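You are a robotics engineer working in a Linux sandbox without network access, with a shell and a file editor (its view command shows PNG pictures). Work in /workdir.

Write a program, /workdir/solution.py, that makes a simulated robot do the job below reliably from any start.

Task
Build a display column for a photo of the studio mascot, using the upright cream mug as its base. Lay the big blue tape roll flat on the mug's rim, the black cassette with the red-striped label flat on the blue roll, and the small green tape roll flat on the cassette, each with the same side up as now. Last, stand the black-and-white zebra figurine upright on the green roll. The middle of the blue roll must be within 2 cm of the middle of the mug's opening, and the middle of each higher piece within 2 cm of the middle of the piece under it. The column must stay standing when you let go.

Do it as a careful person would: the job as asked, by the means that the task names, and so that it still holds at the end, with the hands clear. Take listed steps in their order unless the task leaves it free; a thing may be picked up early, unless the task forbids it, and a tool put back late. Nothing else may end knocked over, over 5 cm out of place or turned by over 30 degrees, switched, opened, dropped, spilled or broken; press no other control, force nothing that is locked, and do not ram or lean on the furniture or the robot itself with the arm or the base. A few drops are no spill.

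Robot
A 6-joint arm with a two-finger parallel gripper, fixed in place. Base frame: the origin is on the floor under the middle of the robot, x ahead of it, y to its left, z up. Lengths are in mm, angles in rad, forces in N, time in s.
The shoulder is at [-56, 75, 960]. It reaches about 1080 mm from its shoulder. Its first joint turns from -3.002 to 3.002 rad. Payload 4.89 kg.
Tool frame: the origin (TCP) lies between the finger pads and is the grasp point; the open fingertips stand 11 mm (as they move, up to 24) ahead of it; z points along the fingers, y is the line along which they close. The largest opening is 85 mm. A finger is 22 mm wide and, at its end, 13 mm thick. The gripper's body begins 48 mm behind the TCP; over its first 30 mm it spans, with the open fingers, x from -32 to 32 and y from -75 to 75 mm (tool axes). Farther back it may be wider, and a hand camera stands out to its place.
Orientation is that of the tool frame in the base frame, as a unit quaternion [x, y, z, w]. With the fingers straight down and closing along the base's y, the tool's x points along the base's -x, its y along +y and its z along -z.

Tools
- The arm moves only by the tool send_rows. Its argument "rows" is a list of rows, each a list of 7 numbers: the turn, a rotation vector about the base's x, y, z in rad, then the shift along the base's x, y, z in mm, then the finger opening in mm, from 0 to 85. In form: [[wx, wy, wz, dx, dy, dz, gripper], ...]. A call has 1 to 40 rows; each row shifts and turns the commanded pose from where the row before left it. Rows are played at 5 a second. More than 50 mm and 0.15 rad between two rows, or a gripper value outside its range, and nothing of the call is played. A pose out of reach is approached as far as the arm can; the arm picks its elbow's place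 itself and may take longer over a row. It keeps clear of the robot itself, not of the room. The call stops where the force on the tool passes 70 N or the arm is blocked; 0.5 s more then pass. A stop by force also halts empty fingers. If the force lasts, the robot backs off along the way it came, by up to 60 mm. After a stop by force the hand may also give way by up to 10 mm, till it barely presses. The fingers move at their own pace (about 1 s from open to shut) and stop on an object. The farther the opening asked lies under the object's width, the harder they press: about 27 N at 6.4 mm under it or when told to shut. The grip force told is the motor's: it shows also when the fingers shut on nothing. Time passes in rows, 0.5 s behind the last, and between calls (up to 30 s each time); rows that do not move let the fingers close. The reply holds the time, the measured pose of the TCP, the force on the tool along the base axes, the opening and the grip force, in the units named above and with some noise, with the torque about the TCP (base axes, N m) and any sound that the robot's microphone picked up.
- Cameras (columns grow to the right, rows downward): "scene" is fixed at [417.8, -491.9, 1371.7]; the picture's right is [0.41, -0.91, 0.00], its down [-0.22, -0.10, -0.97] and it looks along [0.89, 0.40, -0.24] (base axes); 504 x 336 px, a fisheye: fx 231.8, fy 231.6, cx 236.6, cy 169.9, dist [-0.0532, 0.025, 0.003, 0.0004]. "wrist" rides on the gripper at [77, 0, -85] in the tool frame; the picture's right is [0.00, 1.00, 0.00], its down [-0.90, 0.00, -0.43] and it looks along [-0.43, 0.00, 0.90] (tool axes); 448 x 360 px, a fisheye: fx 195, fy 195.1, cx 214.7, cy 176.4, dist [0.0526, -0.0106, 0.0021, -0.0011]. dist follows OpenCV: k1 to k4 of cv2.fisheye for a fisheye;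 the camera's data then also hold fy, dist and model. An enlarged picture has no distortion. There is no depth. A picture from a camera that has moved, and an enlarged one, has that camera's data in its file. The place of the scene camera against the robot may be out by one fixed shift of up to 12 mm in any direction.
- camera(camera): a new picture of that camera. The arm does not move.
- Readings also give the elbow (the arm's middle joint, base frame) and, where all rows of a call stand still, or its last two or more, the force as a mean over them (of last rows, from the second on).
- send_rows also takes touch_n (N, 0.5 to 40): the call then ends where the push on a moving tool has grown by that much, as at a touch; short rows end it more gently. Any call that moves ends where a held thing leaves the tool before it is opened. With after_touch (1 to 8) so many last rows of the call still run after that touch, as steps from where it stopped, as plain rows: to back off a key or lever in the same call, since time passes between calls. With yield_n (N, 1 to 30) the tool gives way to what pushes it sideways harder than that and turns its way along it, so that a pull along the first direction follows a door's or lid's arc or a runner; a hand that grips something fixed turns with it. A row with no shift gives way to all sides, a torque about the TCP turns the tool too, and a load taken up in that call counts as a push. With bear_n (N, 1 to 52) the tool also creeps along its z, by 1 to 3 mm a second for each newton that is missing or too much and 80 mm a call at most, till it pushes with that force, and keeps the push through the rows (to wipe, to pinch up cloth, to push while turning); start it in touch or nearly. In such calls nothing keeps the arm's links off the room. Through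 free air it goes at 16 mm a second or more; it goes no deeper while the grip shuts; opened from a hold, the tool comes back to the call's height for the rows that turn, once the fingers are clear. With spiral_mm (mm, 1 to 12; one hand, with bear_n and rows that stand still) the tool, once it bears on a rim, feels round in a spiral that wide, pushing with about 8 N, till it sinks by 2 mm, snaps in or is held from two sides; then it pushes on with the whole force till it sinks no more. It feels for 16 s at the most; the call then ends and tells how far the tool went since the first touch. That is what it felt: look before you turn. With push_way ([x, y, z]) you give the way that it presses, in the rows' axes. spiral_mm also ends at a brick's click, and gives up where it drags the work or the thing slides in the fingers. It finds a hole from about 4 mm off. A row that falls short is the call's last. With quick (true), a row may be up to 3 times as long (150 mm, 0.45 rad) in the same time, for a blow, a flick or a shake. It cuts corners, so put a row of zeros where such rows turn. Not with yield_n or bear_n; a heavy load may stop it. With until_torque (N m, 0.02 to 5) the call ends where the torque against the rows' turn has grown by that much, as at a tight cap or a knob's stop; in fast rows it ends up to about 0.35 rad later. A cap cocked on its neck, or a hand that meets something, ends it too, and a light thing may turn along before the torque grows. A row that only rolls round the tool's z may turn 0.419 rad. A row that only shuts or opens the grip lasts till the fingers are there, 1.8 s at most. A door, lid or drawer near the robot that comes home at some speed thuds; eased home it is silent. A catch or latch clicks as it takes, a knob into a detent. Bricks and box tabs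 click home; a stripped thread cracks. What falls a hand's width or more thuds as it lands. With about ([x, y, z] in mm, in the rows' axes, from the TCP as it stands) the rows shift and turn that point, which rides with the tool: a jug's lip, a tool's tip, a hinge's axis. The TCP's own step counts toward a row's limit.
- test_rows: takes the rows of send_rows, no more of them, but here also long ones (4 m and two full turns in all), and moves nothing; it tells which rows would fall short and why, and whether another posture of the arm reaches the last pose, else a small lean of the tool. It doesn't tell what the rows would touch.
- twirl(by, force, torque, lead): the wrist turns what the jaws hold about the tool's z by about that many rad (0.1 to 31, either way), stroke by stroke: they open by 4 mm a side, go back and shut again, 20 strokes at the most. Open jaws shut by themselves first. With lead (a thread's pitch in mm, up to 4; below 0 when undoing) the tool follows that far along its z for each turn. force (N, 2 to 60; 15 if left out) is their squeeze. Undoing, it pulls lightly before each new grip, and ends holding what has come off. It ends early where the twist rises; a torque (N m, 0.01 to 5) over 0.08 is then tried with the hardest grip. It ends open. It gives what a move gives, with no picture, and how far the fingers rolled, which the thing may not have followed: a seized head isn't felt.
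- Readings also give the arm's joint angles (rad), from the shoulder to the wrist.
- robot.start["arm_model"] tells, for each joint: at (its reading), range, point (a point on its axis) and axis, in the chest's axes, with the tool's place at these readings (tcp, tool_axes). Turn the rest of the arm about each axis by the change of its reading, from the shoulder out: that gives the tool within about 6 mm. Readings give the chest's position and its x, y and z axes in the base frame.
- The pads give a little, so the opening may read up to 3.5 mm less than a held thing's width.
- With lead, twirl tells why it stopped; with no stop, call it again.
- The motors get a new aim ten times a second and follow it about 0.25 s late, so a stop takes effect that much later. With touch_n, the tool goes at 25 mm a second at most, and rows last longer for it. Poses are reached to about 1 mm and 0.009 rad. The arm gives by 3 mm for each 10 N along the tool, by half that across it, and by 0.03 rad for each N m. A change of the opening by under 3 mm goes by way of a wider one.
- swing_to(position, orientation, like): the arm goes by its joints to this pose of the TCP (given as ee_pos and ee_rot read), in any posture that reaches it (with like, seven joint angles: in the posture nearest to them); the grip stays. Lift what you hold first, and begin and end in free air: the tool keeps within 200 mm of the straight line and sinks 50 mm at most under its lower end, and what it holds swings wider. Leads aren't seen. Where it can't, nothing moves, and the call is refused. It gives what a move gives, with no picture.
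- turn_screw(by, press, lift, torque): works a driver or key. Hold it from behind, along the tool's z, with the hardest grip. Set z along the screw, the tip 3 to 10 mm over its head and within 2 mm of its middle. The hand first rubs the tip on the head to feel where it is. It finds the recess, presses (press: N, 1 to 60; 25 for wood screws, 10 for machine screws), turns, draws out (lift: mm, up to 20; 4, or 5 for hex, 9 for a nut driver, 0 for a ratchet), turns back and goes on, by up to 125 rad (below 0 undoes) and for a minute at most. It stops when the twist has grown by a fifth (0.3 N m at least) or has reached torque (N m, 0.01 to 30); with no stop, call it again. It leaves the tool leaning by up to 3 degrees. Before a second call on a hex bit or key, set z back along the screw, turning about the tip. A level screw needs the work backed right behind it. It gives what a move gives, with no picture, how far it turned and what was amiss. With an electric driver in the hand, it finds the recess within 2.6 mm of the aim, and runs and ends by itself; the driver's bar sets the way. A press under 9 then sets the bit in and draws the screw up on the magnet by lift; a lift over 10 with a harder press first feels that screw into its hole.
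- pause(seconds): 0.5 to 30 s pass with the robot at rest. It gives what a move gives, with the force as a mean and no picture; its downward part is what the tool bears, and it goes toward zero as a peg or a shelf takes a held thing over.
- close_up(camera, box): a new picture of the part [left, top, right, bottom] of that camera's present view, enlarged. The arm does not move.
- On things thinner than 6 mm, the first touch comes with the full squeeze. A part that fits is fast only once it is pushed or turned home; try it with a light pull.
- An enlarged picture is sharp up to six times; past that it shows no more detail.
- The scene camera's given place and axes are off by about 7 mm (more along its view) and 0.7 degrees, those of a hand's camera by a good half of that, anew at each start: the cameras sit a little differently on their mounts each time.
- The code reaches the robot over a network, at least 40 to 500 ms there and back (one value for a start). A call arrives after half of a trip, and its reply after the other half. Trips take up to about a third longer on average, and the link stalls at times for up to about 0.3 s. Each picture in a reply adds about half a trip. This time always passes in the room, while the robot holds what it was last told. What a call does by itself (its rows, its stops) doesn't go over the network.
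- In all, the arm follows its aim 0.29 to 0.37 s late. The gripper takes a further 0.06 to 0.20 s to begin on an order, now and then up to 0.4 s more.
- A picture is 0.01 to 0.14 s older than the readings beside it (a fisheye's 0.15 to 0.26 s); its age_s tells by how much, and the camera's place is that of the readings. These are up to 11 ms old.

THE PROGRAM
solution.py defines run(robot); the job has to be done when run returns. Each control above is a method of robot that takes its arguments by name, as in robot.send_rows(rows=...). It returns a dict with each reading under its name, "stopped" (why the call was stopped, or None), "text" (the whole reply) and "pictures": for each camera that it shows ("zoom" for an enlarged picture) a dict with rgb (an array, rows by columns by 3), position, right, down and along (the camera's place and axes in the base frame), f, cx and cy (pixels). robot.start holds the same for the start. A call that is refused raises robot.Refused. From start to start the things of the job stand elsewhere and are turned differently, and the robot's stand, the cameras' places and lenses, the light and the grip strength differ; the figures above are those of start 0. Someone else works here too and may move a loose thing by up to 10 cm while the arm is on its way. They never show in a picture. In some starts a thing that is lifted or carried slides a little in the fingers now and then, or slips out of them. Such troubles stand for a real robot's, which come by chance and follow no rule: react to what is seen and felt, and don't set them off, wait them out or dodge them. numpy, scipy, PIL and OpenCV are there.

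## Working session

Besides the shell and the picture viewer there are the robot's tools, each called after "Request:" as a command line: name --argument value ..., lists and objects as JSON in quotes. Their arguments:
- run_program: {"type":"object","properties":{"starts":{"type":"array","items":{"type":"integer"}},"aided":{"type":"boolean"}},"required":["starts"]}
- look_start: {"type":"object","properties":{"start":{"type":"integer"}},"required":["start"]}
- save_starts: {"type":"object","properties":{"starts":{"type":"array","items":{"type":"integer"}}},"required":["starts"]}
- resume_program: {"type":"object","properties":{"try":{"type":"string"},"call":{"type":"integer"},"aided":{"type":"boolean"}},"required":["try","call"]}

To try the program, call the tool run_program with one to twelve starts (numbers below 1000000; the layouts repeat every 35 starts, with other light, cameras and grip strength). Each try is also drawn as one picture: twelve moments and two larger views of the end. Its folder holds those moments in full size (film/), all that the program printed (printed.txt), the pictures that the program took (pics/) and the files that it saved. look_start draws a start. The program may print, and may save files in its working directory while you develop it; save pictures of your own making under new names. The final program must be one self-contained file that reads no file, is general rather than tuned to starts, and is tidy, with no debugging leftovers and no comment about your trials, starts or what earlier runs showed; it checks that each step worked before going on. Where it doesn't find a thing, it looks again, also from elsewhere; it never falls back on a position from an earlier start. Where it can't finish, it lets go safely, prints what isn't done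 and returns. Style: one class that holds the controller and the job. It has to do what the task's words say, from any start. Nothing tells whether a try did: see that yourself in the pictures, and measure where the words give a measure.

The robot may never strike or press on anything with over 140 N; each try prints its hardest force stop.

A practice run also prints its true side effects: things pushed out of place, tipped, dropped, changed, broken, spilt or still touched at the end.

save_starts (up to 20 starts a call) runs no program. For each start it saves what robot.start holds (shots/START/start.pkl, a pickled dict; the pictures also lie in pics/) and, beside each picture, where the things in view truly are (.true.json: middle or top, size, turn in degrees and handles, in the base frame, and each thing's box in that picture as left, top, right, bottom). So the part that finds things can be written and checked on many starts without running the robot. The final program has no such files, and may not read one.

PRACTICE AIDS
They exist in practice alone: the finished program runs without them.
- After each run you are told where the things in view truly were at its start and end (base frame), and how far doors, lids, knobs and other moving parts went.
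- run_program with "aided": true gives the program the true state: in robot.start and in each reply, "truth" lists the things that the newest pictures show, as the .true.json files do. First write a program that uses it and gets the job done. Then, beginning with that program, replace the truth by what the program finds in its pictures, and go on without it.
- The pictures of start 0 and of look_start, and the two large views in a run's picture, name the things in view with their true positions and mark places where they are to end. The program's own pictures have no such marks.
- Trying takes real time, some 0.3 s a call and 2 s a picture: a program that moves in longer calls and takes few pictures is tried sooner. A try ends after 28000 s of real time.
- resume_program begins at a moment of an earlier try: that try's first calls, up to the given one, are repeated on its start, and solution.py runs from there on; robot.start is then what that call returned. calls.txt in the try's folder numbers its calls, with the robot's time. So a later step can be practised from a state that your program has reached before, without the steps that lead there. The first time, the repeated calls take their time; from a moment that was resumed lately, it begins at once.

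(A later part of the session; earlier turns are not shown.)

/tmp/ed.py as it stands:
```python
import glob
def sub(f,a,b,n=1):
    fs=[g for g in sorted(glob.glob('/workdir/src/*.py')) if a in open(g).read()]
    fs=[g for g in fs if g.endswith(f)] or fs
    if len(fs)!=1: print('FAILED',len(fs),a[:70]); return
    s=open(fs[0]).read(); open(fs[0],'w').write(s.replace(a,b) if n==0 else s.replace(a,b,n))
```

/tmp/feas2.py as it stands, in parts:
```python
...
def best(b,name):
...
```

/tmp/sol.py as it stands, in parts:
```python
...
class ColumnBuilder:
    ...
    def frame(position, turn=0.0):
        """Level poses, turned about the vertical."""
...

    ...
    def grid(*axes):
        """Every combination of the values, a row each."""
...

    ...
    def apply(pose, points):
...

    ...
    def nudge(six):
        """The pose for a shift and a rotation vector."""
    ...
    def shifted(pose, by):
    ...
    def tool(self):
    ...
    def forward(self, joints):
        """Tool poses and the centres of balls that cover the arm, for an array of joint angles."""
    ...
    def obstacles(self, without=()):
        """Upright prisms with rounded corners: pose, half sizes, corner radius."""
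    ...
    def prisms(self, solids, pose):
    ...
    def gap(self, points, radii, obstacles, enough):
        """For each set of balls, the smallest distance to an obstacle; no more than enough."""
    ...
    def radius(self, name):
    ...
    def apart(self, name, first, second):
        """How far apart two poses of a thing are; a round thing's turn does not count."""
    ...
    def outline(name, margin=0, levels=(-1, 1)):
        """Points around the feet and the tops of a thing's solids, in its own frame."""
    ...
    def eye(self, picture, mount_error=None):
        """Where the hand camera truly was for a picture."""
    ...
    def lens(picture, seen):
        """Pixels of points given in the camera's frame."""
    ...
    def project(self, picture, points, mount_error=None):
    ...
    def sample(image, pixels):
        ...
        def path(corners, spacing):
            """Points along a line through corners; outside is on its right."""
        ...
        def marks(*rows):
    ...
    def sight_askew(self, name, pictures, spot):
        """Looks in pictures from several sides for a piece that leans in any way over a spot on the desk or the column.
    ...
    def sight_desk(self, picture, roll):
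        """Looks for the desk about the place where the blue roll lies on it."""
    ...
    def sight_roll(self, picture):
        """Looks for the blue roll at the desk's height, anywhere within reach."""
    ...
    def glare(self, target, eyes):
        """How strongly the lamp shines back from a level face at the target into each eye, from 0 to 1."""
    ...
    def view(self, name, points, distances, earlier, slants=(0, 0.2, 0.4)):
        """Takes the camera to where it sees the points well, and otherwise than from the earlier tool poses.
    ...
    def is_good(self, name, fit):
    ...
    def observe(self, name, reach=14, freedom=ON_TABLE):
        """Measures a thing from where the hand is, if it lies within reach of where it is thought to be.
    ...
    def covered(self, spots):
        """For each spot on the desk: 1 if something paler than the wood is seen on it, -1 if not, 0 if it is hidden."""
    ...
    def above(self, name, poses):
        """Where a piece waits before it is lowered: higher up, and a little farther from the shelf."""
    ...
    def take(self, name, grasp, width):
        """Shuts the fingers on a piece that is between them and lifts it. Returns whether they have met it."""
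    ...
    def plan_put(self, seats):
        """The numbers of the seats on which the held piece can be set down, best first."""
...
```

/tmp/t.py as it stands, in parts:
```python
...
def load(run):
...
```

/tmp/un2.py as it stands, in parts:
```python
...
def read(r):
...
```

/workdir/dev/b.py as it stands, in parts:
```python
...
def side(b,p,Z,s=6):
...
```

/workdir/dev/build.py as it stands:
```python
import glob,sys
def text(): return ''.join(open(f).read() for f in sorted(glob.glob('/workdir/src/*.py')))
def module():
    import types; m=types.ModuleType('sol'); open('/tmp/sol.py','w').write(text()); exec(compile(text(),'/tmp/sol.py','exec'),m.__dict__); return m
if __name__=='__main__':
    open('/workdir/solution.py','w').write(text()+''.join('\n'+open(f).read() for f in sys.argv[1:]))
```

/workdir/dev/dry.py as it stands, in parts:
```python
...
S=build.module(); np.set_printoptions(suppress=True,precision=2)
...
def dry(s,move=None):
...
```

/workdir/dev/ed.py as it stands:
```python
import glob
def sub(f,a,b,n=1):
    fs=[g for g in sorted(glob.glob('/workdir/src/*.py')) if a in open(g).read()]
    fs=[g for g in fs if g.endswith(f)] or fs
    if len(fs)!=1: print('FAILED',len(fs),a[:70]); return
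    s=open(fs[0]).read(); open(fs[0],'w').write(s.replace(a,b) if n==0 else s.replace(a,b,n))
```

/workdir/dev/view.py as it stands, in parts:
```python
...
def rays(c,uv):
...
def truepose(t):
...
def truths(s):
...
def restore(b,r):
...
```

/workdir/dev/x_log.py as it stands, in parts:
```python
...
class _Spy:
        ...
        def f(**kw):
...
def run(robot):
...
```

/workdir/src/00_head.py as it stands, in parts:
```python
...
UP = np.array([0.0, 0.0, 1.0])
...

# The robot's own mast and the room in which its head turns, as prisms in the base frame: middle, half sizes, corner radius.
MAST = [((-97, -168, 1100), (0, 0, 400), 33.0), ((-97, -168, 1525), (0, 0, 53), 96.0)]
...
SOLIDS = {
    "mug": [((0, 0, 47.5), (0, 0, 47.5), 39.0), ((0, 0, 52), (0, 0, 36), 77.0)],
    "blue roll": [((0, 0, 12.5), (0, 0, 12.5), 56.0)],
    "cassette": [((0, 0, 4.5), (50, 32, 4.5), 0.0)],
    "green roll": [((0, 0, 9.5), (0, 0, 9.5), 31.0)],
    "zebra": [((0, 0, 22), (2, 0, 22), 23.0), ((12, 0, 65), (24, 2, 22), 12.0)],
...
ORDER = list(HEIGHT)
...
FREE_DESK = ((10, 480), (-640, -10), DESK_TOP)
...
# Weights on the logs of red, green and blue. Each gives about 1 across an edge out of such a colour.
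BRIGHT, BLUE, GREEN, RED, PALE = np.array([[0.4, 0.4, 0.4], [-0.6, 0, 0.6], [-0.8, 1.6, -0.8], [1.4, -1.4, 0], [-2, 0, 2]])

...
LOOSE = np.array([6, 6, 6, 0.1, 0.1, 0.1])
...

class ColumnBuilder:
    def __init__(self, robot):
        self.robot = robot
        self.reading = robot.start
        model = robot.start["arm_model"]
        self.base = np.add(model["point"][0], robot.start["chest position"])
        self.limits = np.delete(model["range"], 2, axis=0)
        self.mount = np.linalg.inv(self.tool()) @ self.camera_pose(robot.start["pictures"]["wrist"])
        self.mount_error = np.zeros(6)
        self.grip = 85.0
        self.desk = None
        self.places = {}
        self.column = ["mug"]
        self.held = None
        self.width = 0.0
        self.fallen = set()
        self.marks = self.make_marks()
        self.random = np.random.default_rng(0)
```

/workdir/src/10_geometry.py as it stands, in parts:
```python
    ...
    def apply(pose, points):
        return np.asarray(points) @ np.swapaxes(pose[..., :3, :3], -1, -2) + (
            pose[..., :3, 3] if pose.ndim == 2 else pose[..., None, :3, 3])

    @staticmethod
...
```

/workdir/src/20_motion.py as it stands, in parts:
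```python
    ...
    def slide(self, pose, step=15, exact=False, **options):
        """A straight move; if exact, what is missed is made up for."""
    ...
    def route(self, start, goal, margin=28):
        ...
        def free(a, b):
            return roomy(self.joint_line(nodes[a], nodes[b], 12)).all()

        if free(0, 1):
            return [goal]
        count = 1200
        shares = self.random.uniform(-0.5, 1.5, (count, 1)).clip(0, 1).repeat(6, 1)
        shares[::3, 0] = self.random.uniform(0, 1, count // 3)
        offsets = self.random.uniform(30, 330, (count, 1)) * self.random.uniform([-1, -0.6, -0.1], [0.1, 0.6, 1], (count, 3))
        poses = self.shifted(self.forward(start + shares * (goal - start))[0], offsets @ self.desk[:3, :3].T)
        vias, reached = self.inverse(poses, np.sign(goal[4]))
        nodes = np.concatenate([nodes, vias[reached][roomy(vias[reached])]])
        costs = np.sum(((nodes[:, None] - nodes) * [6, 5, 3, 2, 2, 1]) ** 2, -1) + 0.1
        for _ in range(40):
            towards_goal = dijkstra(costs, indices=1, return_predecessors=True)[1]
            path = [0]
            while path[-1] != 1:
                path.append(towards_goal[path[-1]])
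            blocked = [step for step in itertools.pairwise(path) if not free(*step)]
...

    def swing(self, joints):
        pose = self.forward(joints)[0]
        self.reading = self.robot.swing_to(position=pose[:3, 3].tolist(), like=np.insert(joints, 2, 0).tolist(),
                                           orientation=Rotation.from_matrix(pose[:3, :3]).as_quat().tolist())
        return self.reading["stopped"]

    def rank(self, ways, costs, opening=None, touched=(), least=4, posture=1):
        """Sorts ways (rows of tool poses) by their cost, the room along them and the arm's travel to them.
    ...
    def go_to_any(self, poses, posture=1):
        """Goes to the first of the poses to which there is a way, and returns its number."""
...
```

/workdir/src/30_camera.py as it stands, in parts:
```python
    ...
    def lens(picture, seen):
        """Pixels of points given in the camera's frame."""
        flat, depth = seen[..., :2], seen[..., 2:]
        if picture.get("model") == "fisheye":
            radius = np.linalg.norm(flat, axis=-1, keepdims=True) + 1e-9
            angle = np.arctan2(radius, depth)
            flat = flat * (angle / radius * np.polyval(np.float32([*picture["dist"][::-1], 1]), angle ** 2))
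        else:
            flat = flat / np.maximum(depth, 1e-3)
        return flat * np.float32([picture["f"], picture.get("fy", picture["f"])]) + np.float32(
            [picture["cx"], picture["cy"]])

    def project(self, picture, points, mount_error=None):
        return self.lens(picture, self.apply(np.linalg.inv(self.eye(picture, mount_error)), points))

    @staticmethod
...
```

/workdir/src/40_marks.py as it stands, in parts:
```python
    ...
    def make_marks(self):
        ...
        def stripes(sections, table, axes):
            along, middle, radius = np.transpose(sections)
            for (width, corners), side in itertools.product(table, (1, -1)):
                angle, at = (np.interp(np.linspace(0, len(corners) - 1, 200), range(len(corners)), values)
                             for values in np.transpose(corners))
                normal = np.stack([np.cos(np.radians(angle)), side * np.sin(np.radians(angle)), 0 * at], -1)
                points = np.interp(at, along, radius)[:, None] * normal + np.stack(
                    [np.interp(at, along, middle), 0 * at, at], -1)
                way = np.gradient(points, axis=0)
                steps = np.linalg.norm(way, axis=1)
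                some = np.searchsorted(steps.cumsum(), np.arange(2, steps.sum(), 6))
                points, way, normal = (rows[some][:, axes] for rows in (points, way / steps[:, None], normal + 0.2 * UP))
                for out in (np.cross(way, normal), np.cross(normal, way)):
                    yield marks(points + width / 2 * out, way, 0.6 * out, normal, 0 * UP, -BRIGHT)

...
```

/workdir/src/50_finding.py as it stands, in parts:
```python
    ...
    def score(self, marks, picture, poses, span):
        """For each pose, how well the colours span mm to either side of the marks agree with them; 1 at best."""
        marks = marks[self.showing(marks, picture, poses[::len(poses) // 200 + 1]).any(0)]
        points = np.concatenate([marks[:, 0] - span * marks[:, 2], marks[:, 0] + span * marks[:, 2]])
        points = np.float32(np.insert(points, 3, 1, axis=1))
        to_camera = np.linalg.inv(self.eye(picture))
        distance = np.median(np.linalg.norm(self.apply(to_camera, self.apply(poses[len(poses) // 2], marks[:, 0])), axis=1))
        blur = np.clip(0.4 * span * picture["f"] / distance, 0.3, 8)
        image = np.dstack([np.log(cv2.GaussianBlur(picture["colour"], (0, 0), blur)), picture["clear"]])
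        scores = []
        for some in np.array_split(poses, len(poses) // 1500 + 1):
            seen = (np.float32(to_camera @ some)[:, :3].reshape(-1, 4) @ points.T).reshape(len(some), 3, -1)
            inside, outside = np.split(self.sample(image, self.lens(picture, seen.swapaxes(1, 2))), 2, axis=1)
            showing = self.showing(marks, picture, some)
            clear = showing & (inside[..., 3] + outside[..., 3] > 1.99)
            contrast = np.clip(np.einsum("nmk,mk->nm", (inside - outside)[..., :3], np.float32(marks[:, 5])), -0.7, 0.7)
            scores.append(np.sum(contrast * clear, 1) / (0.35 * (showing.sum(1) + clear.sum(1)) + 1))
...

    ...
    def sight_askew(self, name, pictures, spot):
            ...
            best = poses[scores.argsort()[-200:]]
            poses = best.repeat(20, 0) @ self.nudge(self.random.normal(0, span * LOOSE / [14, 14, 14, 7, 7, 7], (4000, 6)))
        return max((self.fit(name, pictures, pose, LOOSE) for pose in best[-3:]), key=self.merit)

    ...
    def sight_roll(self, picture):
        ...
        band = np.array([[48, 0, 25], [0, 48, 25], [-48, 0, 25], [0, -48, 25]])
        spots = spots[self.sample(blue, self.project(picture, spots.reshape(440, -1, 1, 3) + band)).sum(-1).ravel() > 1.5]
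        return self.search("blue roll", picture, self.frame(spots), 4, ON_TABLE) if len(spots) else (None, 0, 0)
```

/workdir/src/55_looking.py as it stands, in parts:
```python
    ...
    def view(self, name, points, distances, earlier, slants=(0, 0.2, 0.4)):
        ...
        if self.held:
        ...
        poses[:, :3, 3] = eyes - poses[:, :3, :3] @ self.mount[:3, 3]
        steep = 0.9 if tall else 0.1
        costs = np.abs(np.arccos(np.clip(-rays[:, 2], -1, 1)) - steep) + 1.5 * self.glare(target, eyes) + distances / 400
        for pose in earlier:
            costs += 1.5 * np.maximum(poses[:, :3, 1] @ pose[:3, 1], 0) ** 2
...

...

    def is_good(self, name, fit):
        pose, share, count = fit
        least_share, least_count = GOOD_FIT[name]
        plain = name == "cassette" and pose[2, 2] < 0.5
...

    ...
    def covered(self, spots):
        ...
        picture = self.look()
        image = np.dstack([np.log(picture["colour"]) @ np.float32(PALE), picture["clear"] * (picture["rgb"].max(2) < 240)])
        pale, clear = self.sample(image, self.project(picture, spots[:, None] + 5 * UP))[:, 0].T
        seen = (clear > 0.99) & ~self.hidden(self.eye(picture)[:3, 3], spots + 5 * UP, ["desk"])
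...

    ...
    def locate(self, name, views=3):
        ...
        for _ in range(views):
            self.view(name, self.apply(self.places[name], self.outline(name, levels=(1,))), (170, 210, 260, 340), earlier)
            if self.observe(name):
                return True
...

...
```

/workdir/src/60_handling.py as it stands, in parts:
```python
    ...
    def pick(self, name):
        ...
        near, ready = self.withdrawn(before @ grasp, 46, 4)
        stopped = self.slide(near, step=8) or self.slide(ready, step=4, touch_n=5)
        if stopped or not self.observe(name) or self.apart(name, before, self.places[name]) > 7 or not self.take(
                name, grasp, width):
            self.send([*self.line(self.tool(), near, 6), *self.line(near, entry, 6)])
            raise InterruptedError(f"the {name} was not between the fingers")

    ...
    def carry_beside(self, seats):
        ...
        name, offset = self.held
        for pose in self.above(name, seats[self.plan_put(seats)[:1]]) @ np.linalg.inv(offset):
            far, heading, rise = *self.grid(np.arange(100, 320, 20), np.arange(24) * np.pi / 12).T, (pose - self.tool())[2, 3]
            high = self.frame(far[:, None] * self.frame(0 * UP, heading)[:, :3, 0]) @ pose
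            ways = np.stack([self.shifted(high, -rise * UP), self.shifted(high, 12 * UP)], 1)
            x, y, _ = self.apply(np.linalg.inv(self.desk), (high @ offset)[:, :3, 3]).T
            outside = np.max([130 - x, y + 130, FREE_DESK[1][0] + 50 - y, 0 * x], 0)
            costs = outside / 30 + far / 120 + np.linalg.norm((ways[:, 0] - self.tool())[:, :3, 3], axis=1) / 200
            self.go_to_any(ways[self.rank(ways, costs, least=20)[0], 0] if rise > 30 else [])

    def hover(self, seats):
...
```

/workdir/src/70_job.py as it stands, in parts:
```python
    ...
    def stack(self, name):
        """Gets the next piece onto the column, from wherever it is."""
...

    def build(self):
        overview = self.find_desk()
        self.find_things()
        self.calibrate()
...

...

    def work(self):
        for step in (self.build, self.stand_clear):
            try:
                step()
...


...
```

```bash
cd /workdir/dev; cat dry.py; ls
```

```text
import sys,time,types; sys.path.insert(0,'/workdir/dev')
from view import *; import build
S=build.module(); np.set_printoptions(suppress=True,precision=2)
class Fake:
    Refused=KeyError
    def __init__(s,st): s.start=st; s.t=0; s.calls=0; s.low=99
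    def put(s,P,post,op):
        j=s.b.inverse(P,post)[0]
        return {'ee_pos':P[:3,3],'ee_rot':Rot.from_matrix(P[:3,:3]).as_quat(),'joint angles':np.insert(j,2,0),'opening':op,'stopped':None,'text':'','wrist_force':[0,0,0]}
    def send_rows(s,rows,**k):
        b=s.b; P=b.tool(); s.t+=len(rows)/5+.7; s.calls+=1
        for r in rows:
            assert np.linalg.norm(r[3:6])<=50 and np.linalg.norm(r[:3])<=.15,r
            P[:3,:3]=Rot.from_rotvec(r[:3]).as_matrix()@P[:3,:3]; P[:3,3]+=r[3:6]; s.top=max(getattr(s,'top',0),P[2,3])
        x=s.put(P,np.sign(b.joints()[4]),max(b.grip,s.w))
        if k.get('touch_n')==2.5 and b.held: x=s.put(b.shifted(b.tool(),-4*S.UP),np.sign(b.joints()[4]),max(b.grip,s.w)); x['stopped']='touch'
        return x
    def swing_to(s,position,orientation,like):
        P=np.eye(4); P[:3,:3]=Rot.from_quat(orientation).as_matrix(); P[:3,3]=position; return s.put(P,np.sign(like[5]),s.b.grip)
def dry(s,move=None):
    R=Fake(start(s)); b=S.ColumnBuilder(R); R.b=b; R.w=0; D=truedesk(s); T=truths(s%35); T['zebra']=D@b.frame([328,-1077,1013],np.radians(68)); T.setdefault('green roll',D@b.frame([350,-250,800]))
    if move: move(b,D,T)
    log=[]
    def find_desk(): b.send(b.forward(b.joint_line(b.joints(),b.inverse(b.lookout(np.arctan2(*(T['blue roll'][:3,3]-b.base)[1::-1])))[0],36))[0]); b.desk=D
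    def scan(names,spots):
        inside=lambda n:np.linalg.norm(spots-T[n][:3,3],axis=1).min()<29
        if 'zebra' in names: log.append('scan%d'%np.linalg.norm((b.tool()@b.mount-T['zebra'])[:3,3]))
        return [(n,(T[n],.9,99)) for n in names if inside(n)]
    b.look_about=lambda n:None; b.find_desk=find_desk; b.scan=scan; b.observe=lambda *a:True; b.check_hold=b.column_stayed=lambda **k:True; b.fit=lambda n,p,pose,*a,**k:(pose,1,99)
    def approach(n,_f=b.approach):
        g,w=_f(n); R.w=w; z=g[:3,2]
        log.append('%s t%.0f'%(n[:4],np.degrees(np.arccos(-z[2])))+(' w%d h%.0f d%.0f'%(w,np.degrees(np.arctan2(-g[0,1],g[1,1])),b.tip_length(44)+(g[:3,3]-[0,0,16])@z) if n=='zebra' else '')); return g,w
    def route(*a,_f=b.route):
        r=_f(*a)
        if r is None: log.append('NOROUTE')
        return r
    def pull(n,_f=b.pull_out): R.w=0; log.append('pull'); return _f(n)
    def turn(_f=b.turn_over): log.append('turn'); _f(); log.append('t%.0f'%np.degrees(np.arccos(-b.held[1][2,2])))
    def carry(seats,_f=b.carry_beside):
        f=lambda:(np.linalg.inv(D)@b.tool()@b.held[1])[:3,3].round().astype(int)
        a=f(); R.top=0; _f(seats)
        if b.held[0]!='zebra': log.append('%s>%s top%d col%s'%(a[:2],f()[:2],R.top,(np.linalg.inv(D)@seats[0])[:2,3].round().astype(int) if b.held[0]=='blue roll' else ''))
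    b.carry_beside=carry
    b.turn_over=turn; b.approach=approach; b.route=route; b.pull_out=pull
    S.print=lambda x:log.append(x[:60]) if 'Not done' not in x else 0
    t=time.time(); b.work(); print(s,*log,'sim%d cpu%d'%(R.t,time.time()-t),sep=' | ',flush=True); return b
if __name__=='__main__':
    for s in map(int,sys.argv[1:]): dry(s)
a.py
b.py
build.py
drops.py
dry.py
ed.py
explib.py
fin.py
moved.py
off.py
res.sh
room.py
show.py
slides.py
stats.py
summ.py
tr.sh
v.py
view.py
x_desk.py
x_drop.py
x_end.py
x_flip.py
x_log.py
x_main.py
x_mast.py
x_res.py
zs.py
```

```bash
cd /workdir/dev; cat > mc.py <<'E'
"""Dry runs with one thing moved at random. usage: mc.py NAME SEED0 COUNT"""
import sys; sys.path.insert(0,'/workdir/dev')
from dry import *
import dry as DR
GOOD=[s for s in range(35) if s not in(1,2,6,8,13,22,29)]
def homes():
    try: return pickle.load(open('/tmp/homes.pkl','rb'))
    except: pass
    H={}
    for d in sorted(glob.glob('/workdir/runs/0*/log.pkl')):
        s=int(d.split('start')[1].split('/')[0])%35
        try: recs=pickle.load(open(d,'rb'))[1]
        except: continue
        for r in recs[:8]:
            if 'truth' in r and not r.get('held') and len(r.get('column',[0,0]))==1 and 'green roll' in r['truth']: H.setdefault(s,truepose(r['truth']['green roll']))
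    pickle.dump(H,open('/tmp/homes.pkl','wb')); return H
H=homes()
def mover(name,seed):
    def move(b,D,T):
        rng=np.random.default_rng(seed); s=GOOD[seed%28]
        if s in H and 'green roll' not in truths(s): T['green roll']=H[s]
        b.desk=D; b.places={n:T[n] for n in S.ORDER[:4]}
        for _ in range(500):
            a=rng.uniform(0,7); P=b.shifted(T[name],rng.uniform(40,100)*np.array([np.cos(a),np.sin(a),0]))
            pts=b.apply(P,b.outline(name,levels=(-.8,0,1))); L=b.apply(np.linalg.inv(D),pts)
            others=[o for n in S.ORDER[:4] if n!=name for o in b.prisms(S.SOLIDS[n][:1],T[n])]+b.obstacles(['desk',*S.ORDER])
            if b.gap(pts[None],0,others,20)[0]>10 and L[:,0].min()>5 and L[:,1].max()<-5: break
        else: P=T[name]
        print(seed,name,(np.linalg.inv(D)@T[name])[:2,3].round(),'>',(np.linalg.inv(D)@P)[:2,3].round(),end=' ')
        T[name]=P; b.desk=None; b.places={}; b.carry_beside0=1
    return move
if __name__=='__main__':
    name=[n for n in S.ORDER if n.startswith(sys.argv[1])][0]
    for seed in range(int(sys.argv[2]),int(sys.argv[2])+int(sys.argv[3])): dry(GOOD[seed%28],mover(name,seed))
E
export OMP_NUM_THREADS=1 OPENBLAS_NUM_THREADS=1; timeout 300 python3 mc.py mug 0 2 | cut -c1-300; python3 -c "
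import pickle;print(sorted(pickle.load(open('/tmp/homes.pkl','rb'))))"
```

```text
0 mug [ 113. -523.] > [  99. -577.] 0 | blue t0 | [  62 -326]>[ 138 -384] top884 col[  99 -577] | cass t0 | [  94 -133]>[ 133 -403] top878 col | pull | gree t0 | [ 190 -260]>[ 133 -403] top878 col | scan401 | zebr t65 w44 h-65 d12 | The column stands. | sim261 cpu51
1 mug [  42. -471.] > [ 103. -452.] 3 | blue t0 | [  95 -286]>[ 138 -278] top879 col[ 103 -452] | cass t0 | [ 113 -176]>[ 138 -278] top876 col | gree t23 | [ 245 -322]>[ 219 -325] top878 col | scan401 | zebr t65 w44 h-65 d12 | The column stands. | sim206 cpu46
[0, 3, 4, 5, 7, 9, 10, 11, 12, 13, 14, 15, 16, 17, 18, 19, 20, 21, 22, 23, 24, 25, 26, 27, 28, 30, 31, 32, 33, 34]
```

```bash
cd /workdir/dev; export OMP_NUM_THREADS=1 OPENBLAS_NUM_THREADS=1; (nohup python3 mc.py mug 2 82 > /tmp/mc_mug.txt 2>&1 &); sleep 3; (nohup sh -c 'python3 mc.py green 0 42; python3 mc.py cass 0 20; python3 mc.py blue 0 20' > /tmp/mc_other.txt 2>&1 &); sleep 5; echo started
```

```text
started
```

```bash
cd /workdir/dev; cp -r ../src /tmp/src_before_tidy; python3 - <<'E'
from ed import sub
sub('', "# The robot's own mast and the room in which its head turns, as prisms in the base frame: middle, half sizes, corner radius.",
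 "# The robot's mast and the room in which its head turns, as prisms in the base frame: middle, half sizes, corner radius.")
sub('', "BRIGHT, BLUE, GREEN, RED, PALE = np.array([[0.4, 0.4, 0.4], [-0.6, 0, 0.6], [-0.8, 1.6, -0.8], [1.4, -1.4, 0], [-2, 0, 2]])",
'''BRIGHT = np.array([0.4, 0.4, 0.4])
BLUE = np.array([-0.6, 0.0, 0.6])
GREEN = np.array([-0.8, 1.6, -0.8])
RED = np.array([1.4, -1.4, 0.0])
PALE = np.array([-2.0, 0.0, 2.0])''')
sub('', '''        offsets = self.random.uniform(30, 330, (count, 1)) * self.random.uniform([-1, -0.6, -0.1], [0.1, 0.6, 1], (count, 3))
        poses = self.shifted(self.forward(start + shares * (goal - start))[0], offsets @ self.desk[:3, :3].T)
''','''        lengths = self.random.uniform(30, 330, (count, 1))
        up_and_out = self.random.uniform([-1, -0.6, -0.1], [0.1, 0.6, 1], (count, 3)) @ self.desk[:3, :3].T
        poses = self.shifted(self.forward(start + shares * (goal - start))[0], lengths * up_and_out)
''')
sub('', '''                points, way, normal = (rows[some][:, axes] for rows in (points, way / steps[:, None], normal + 0.2 * UP))
''','''                way, normal = way / steps[:, None], normal + 0.2 * UP
                points, way, normal = (rows[some][:, axes] for rows in (points, way, normal))
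''')
sub('', '''        distance = np.median(np.linalg.norm(self.apply(to_camera, self.apply(poses[len(poses) // 2], marks[:, 0])), axis=1))
''','''        distance = np.median(np.linalg.norm(self.apply(to_camera @ poses[len(poses) // 2], marks[:, 0]), axis=1))
''')
sub('', '''            poses = best.repeat(20, 0) @ self.nudge(self.random.normal(0, span * LOOSE / [14, 14, 14, 7, 7, 7], (4000, 6)))
''','''            scatter = self.random.normal(0, span * LOOSE / [14, 14, 14, 7, 7, 7], (4000, 6))
            poses = best.repeat(20, 0) @ self.nudge(scatter)
''')
sub('', '''        spots = spots[self.sample(blue, self.project(picture, spots.reshape(440, -1, 1, 3) + band)).sum(-1).ravel() > 1.5]
''','''        hits = self.sample(blue, self.project(picture, spots.reshape(440, -1, 1, 3) + band)).sum(-1)
        spots = spots[hits.ravel() > 1.5]
''')
sub('', '''        steep = 0.9 if tall else 0.1
        costs = np.abs(np.arccos(np.clip(-rays[:, 2], -1, 1)) - steep) + 1.5 * self.glare(target, eyes) + distances / 400
''','''        from_plumb = np.arccos(np.clip(-rays[:, 2], -1, 1))
        costs = np.abs(from_plumb - (0.9 if tall else 0.1)) + 1.5 * self.glare(target, eyes) + distances / 400
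''')
sub('', '''        image = np.dstack([np.log(picture["colour"]) @ np.float32(PALE), picture["clear"] * (picture["rgb"].max(2) < 240)])
''','''        unglared = picture["clear"] * (picture["rgb"].max(2) < 240)
        image = np.dstack([np.log(picture["colour"]) @ np.float32(PALE), unglared])
''')
sub('', '''            self.view(name, self.apply(self.places[name], self.outline(name, levels=(1,))), (170, 210, 260, 340), earlier)
''','''            top = self.apply(self.places[name], self.outline(name, levels=(1,)))
            self.view(name, top, (170, 210, 260, 340), earlier)
''')
sub('', '''        for pose in self.above(name, seats[self.plan_put(seats)[:1]]) @ np.linalg.inv(offset):
            far, heading, rise = *self.grid(np.arange(100, 320, 20), np.arange(24) * np.pi / 12).T, (pose - self.tool())[2, 3]
            high = self.frame(far[:, None] * self.frame(0 * UP, heading)[:, :3, 0]) @ pose
            ways = np.stack([self.shifted(high, -rise * UP), self.shifted(high, 12 * UP)], 1)
            x, y, _ = self.apply(np.linalg.inv(self.desk), (high @ offset)[:, :3, 3]).T
            outside = np.max([130 - x, y + 130, FREE_DESK[1][0] + 50 - y, 0 * x], 0)
            costs = outside / 30 + far / 120 + np.linalg.norm((ways[:, 0] - self.tool())[:, :3, 3], axis=1) / 200
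            self.go_to_any(ways[self.rank(ways, costs, least=20)[0], 0] if rise > 30 else [])
''','''        poses = self.above(name, seats[self.plan_put(seats)]) @ np.linalg.inv(offset)
        rise = (poses[0] - self.tool())[2, 3] if len(poses) else 0
        if rise < 30:
            return
        far, heading = self.grid(np.arange(100, 320, 20), np.arange(24) * np.pi / 12).T
        high = self.frame(far[:, None] * self.frame(0 * UP, heading)[:, :3, 0]) @ poses[0]
        ways = np.stack([self.shifted(high, -rise * UP), self.shifted(high, 12 * UP)], 1)
        x, y, _ = self.apply(np.linalg.inv(self.desk), (high @ offset)[:, :3, 3]).T
        outside = np.max([130 - x, y + 130, FREE_DESK[1][0] + 50 - y, 0 * x], 0)
        costs = outside / 30 + far / 120 + np.linalg.norm((ways[:, 0] - self.tool())[:, :3, 3], axis=1) / 200
        self.go_to_any(ways[self.rank(ways, costs, least=20)[0], 0])
''')
sub('', '''        stopped = self.slide(near, step=8) or self.slide(ready, step=4, touch_n=5)
        if stopped or not self.observe(name) or self.apart(name, before, self.places[name]) > 7 or not self.take(
                name, grasp, width):
''','''        stopped = self.slide(near, step=8) or self.slide(ready, step=4, touch_n=5)
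        between = not stopped and self.observe(name) and self.apart(name, before, self.places[name]) < 7
        if not between or not self.take(name, grasp, width):
''')
sub('', '''        return np.asarray(points) @ np.swapaxes(pose[..., :3, :3], -1, -2) + (
            pose[..., :3, 3] if pose.ndim == 2 else pose[..., None, :3, 3])
''','''        """Points given in the frame of a pose, or of each of many poses, as seen from outside."""
        shift = pose[:3, 3] if pose.ndim == 2 else pose[..., None, :3, 3]
        return np.asarray(points) @ np.swapaxes(pose[..., :3, :3], -1, -2) + shift
''')
sub('', '''        return flat * np.float32([picture["f"], picture.get("fy", picture["f"])]) + np.float32(
            [picture["cx"], picture["cy"]])
''','''        focal = np.float32([picture["f"], picture.get("fy", picture["f"])])
        return flat * focal + np.float32([picture["cx"], picture["cy"]])
''')
sub('', '''    def project(self, picture, points, mount_error=None):
        return self.lens(picture, self.apply(np.linalg.inv(self.eye(picture, mount_error)), points))
''','''    def project(self, picture, points):
        return self.lens(picture, self.apply(np.linalg.inv(self.eye(picture)), points))
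''')
sub('', '''        self.mount_error = np.zeros(6)
        self.grip = 85.0
        self.desk = None
        self.places = {}
        self.column = ["mug"]
        self.held = None
        self.width = 0.0
        self.fallen = set()
''','''        self.mount_error = np.zeros(6)  # how the hand camera's true seat differs from the given one
        self.grip = 85.0  # the opening that is asked of the fingers
        self.desk = None  # the desk's pose, once it is found
        self.places = {}  # where each thing was last seen
        self.column = ["mug"]  # what has been seen to stand in the column
        self.held = None  # the name of the piece in the fingers, and its pose in the tool's frame
        self.width = 0.0  # the opening at which it was gripped
        self.fallen = set()  # the pieces that may have landed upside down
''')
sub('', '''class ColumnBuilder:
    def __init__''','''class ColumnBuilder:
    """Controller and job. An InterruptedError is a trouble that is worth another try; a RuntimeError is not."""

    def __init__''')
sub('', '''    def build(self):
''','''    def build(self):
        """Finds the desk, the things on it and the camera's seat, then builds the column."""
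''')
sub('', '''    def work(self):
''','''    def work(self):
        """Does as much of the job as it can, gets the hand clear and says what is not done."""
''')
sub('', '''    def swing(self, joints):
''','''    def swing(self, joints):
        """Lets the robot go by its joints to these angles. Returns why it was stopped, if it was."""
''')
sub('', '''    def is_good(self, name, fit):
''','''    def is_good(self, name, fit):
        """Whether a fit is believed. Fewer marks will do for a piece that leans or shows its plain side."""
''')
E
awk 'length>120 {print FILENAME":"FNR": "$0}' /workdir/src/*.py; grep -n "project(" /workdir/src/*.py | cut -c1-160; cut -c1-330 /tmp/mc_mug.txt | head -5
```

```text
/workdir/src/30_camera.py:27:    def project(self, picture, points):
/workdir/src/50_finding.py:152:        pixels = self.project(picture, top + np.arange(radius - 2, radius + 3, 0.125)[:, None, None] * out)
/workdir/src/50_finding.py:177:        hits = self.sample(blue, self.project(picture, spots.reshape(440, -1, 1, 3) + band)).sum(-1)
/workdir/src/55_looking.py:122:        pale, clear = self.sample(image, self.project(picture, spots[:, None] + 5 * UP))[:, 0].T
```

```bash
sleep 570; cat /tmp/mc_mug.txt /tmp/mc_other.txt | sed -E 's/\| \[[^|]*top[0-9]+ col(\[[^]]*\])? //g; s/\| scan[0-9]+ //g' | cut -c1-200
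```

```text
2 mug [  56. -521.] > [ 101. -512.] 4 | blue t0 | cass t11 | pull | gree t0 | zebr t65 w44 h-65 d12 | The column stands. | sim237 cpu55
3 mug [ 256. -359.] > [ 330. -351.] 5 | pull | blue t0 | Trying again: held like that, the blue roll could not be set | pull | blue t0 | Trying again: held like that, the blue roll could not be set | 
4 mug [  67. -465.] > [  86. -524.] 7 | blue t0 | cass t0 | gree t11 | zebr t65 w44 h-65 d12 | The column stands. | sim204 cpu53
5 mug [  73. -502.] > [ 144. -555.] 9 | blue t0 | cass t0 | pull | gree t0 | zebr t65 w44 h-65 d12 | The column stands. | sim228 cpu63
6 mug [  97. -502.] > [  88. -562.] 10 | blue t0 | cass t0 | gree t34 | zebr t65 w44 h-65 d12 | The column stands. | sim213 cpu50
7 mug [  90. -487.] > [ 131. -572.] 11 | blue t0 | cass t0 | gree t29 | zebr t65 w44 h-65 d12 | The column stands. | sim213 cpu49
8 mug [ 113. -477.] > [ 125. -415.] 12 | blue t0 | cass t0 | pull | Trying again: there is no room to get at the green roll. | pull | Trying again: there is no room to get at the green roll. | pull | 
0 green roll [ 370. -285.] > [ 356. -339.] 0 | blue t0 | cass t0 | pull | gree t0 | zebr t65 w44 h-65 d12 | The column stands. | sim261 cpu71
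1 green roll [ 245. -322.] > [ 212. -413.] 3 | blue t0 | cass t0 | gree t0 | zebr t65 w44 h-65 d12 | The column stands. | sim205 cpu53
2 green roll [ 319. -175.] > [ 363. -166.] 4 | blue t0 | cass t11 | pull | gree t0 | zebr t65 w44 h-65 d12 | The column stands. | sim264 cpu54
3 green roll [ 262. -248.] > [ 272. -195.] 5 | blue t0 | cass t11 | pull | gree t0 | zebr t65 w44 h-70 d12 | The column stands. | sim233 cpu59
4 green roll [ 213. -381.] > [ 245. -317.] 7 | blue t0 | cass t0 | gree t23 | zebr t65 w44 h-65 d12 | The column stands. | sim205 cpu47
5 green roll [ 332. -283.] > [ 403. -336.] 9 | blue t0 | cass t0 | pull | gree t0 | zebr t65 w44 h-65 d12 | The column stands. | sim268 cpu58
6 green roll [ 276. -282.] > [ 267. -341.] 10 | blue t0 | cass t0 | gree t29 | zebr t65 w44 h-65 d12 | The column stands. | sim208 cpu48
7 green roll [ 261. -226.] > [ 302. -311.] 11 | blue t0 | cass t0 | pull | gree t0 | zebr t65 w44 h-65 d12 | The column stands. | sim228 cpu65
8 green roll [ 351. -292.] > [ 276. -357.] 12 | blue t0 | cass t0 | gree t29 | zebr t65 w44 h-15 d12 | The column stands. | sim210 cpu46
9 green roll [ 194. -212.] > [ 241. -180.] 14 | blue t0 | cass t0 | gree t23 | zebr t65 w44 h-65 d12 | The column stands. | sim208 cpu47
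10 green roll [ 306. -272.] > [ 354. -251.] 15 | blue t0 | cass t0 | pull | gree t0 | zebr t65 w44 h-65 d12 | The column stands. | sim255 cpu53
11 green roll [ 241. -320.] > [ 233. -250.] 16 | blue t0 | cass t0 | gree t17 | zebr t65 w44 h-65 d12 | The column stands. | sim204 cpu50
```

```bash
sleep 578
```

```text
(no output)
```

```bash
sleep 578
```

```text
(no output)
```

```bash
sleep 578
```

```text
(no output)
```

```bash
sleep 578
```

```text
(no output)
```

```bash
sleep 570; wc -l /tmp/mc_mug.txt /tmp/mc_other.txt; cat /tmp/mc_mug.txt /tmp/mc_other.txt | sed -E 's/\| \[[^|]*top[0-9]+ col(\[[^]]*\])? //g; s/\| scan[0-9]+ //g' | grep -E "Trying|Stopped|NOROUTE|w34" | cut -c1-220
```

```text
   49 /tmp/mc_mug.txt
   71 /tmp/mc_other.txt
  120 total
3 mug [ 256. -359.] > [ 330. -351.] 5 | pull | blue t0 | Trying again: held like that, the blue roll could not be set | pull | blue t0 | Trying again: held like that, the blue roll could not be set | pull | blue t0 | Try
8 mug [ 113. -477.] > [ 125. -415.] 12 | blue t0 | cass t0 | pull | Trying again: there is no room to get at the green roll. | pull | Trying again: there is no room to get at the green roll. | pull | Trying again: there 
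17 mug [ 241. -392.] > [ 245. -329.] 23 | blue t0 | cass t0 | pull | Trying again: there is no room to get at the green roll. | pull | Trying again: there is no room to get at the green roll. | pull | Trying again: there
31 mug [ 256. -359.] > [ 286. -327.] 5 | pull | blue t32 | NOROUTE | NOROUTE | NOROUTE | NOROUTE | NOROUTE | NOROUTE | NOROUTE | NOROUTE | Trying again: held like that, the blue roll could not be set | pull | blue t32 | 
28 green roll [ 370. -285.] > [ 458. -314.] 0 | blue t0 | cass t0 | pull | Trying again: there is no room to get at the green roll. | pull | Trying again: there is no room to get at the green roll. | pull | Trying again:
36 green roll [ 351. -292.] > [ 353. -228.] 12 | blue t0 | cass t0 | pull | Trying again: there is no room to get at the green roll. | pull | Trying again: there is no room to get at the green roll. | pull | Trying again
```

```bash
pkill -f mc.py; cd /workdir/dev; python3 - <<'E'
import glob,types,build
from view import *
def mod(t): m=types.ModuleType('m'); exec(t,m.__dict__); return m
old=mod(''.join(open(f).read() for f in sorted(glob.glob('/tmp/src_before_tidy/*.py')))); new=build.module()
out=[]
for S in(old,new):
    b,recs=run('042_start97',S); o=[b.marks['zebra'].sum()]
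    p=restore(b,recs[0]); b.desk=None; r=b.sight_roll(p); o+=[r[0][:3,3].round(3),r[1:]]; o+=[b.sight_desk(p,r[0][:3,3])[1:]]
    k=[i for i,r in enumerate(recs) if r['fits'] and r['fits'][0][0]=='cassette' and r['fits'][0][1][1]>.9][1]
    p=restore(b,recs[k]); f=b.sight_askew('cassette',[p],b.places['cassette'][:3,3]); o+=[f[0][:3,3].round(3),f[1:]]
    b.look=lambda:p; o+=[b.covered(b.spots(S.FREE_DESK)).sum()]
    print(o)
E
python3 build.py x_log.py
```

```text
[np.float64(11736.485355004032), array([461.392, 423.105, 800.   ]), (np.float64(0.8068181818181818), 71), (np.float64(0.8571428571428571), 60), array([351.767, 603.861, 800.652]), (np.float64(0.967741935483871), 120), np.float32(-440.0)]
[np.float64(11736.485355004032), array([461.392, 423.105, 800.   ]), (np.float64(0.8068181818181818), 71), (np.float64(0.8571428571428571), 60), array([351.767, 603.861, 800.652]), (np.float64(0.967741935483871), 120), np.float32(-440.0)]
```

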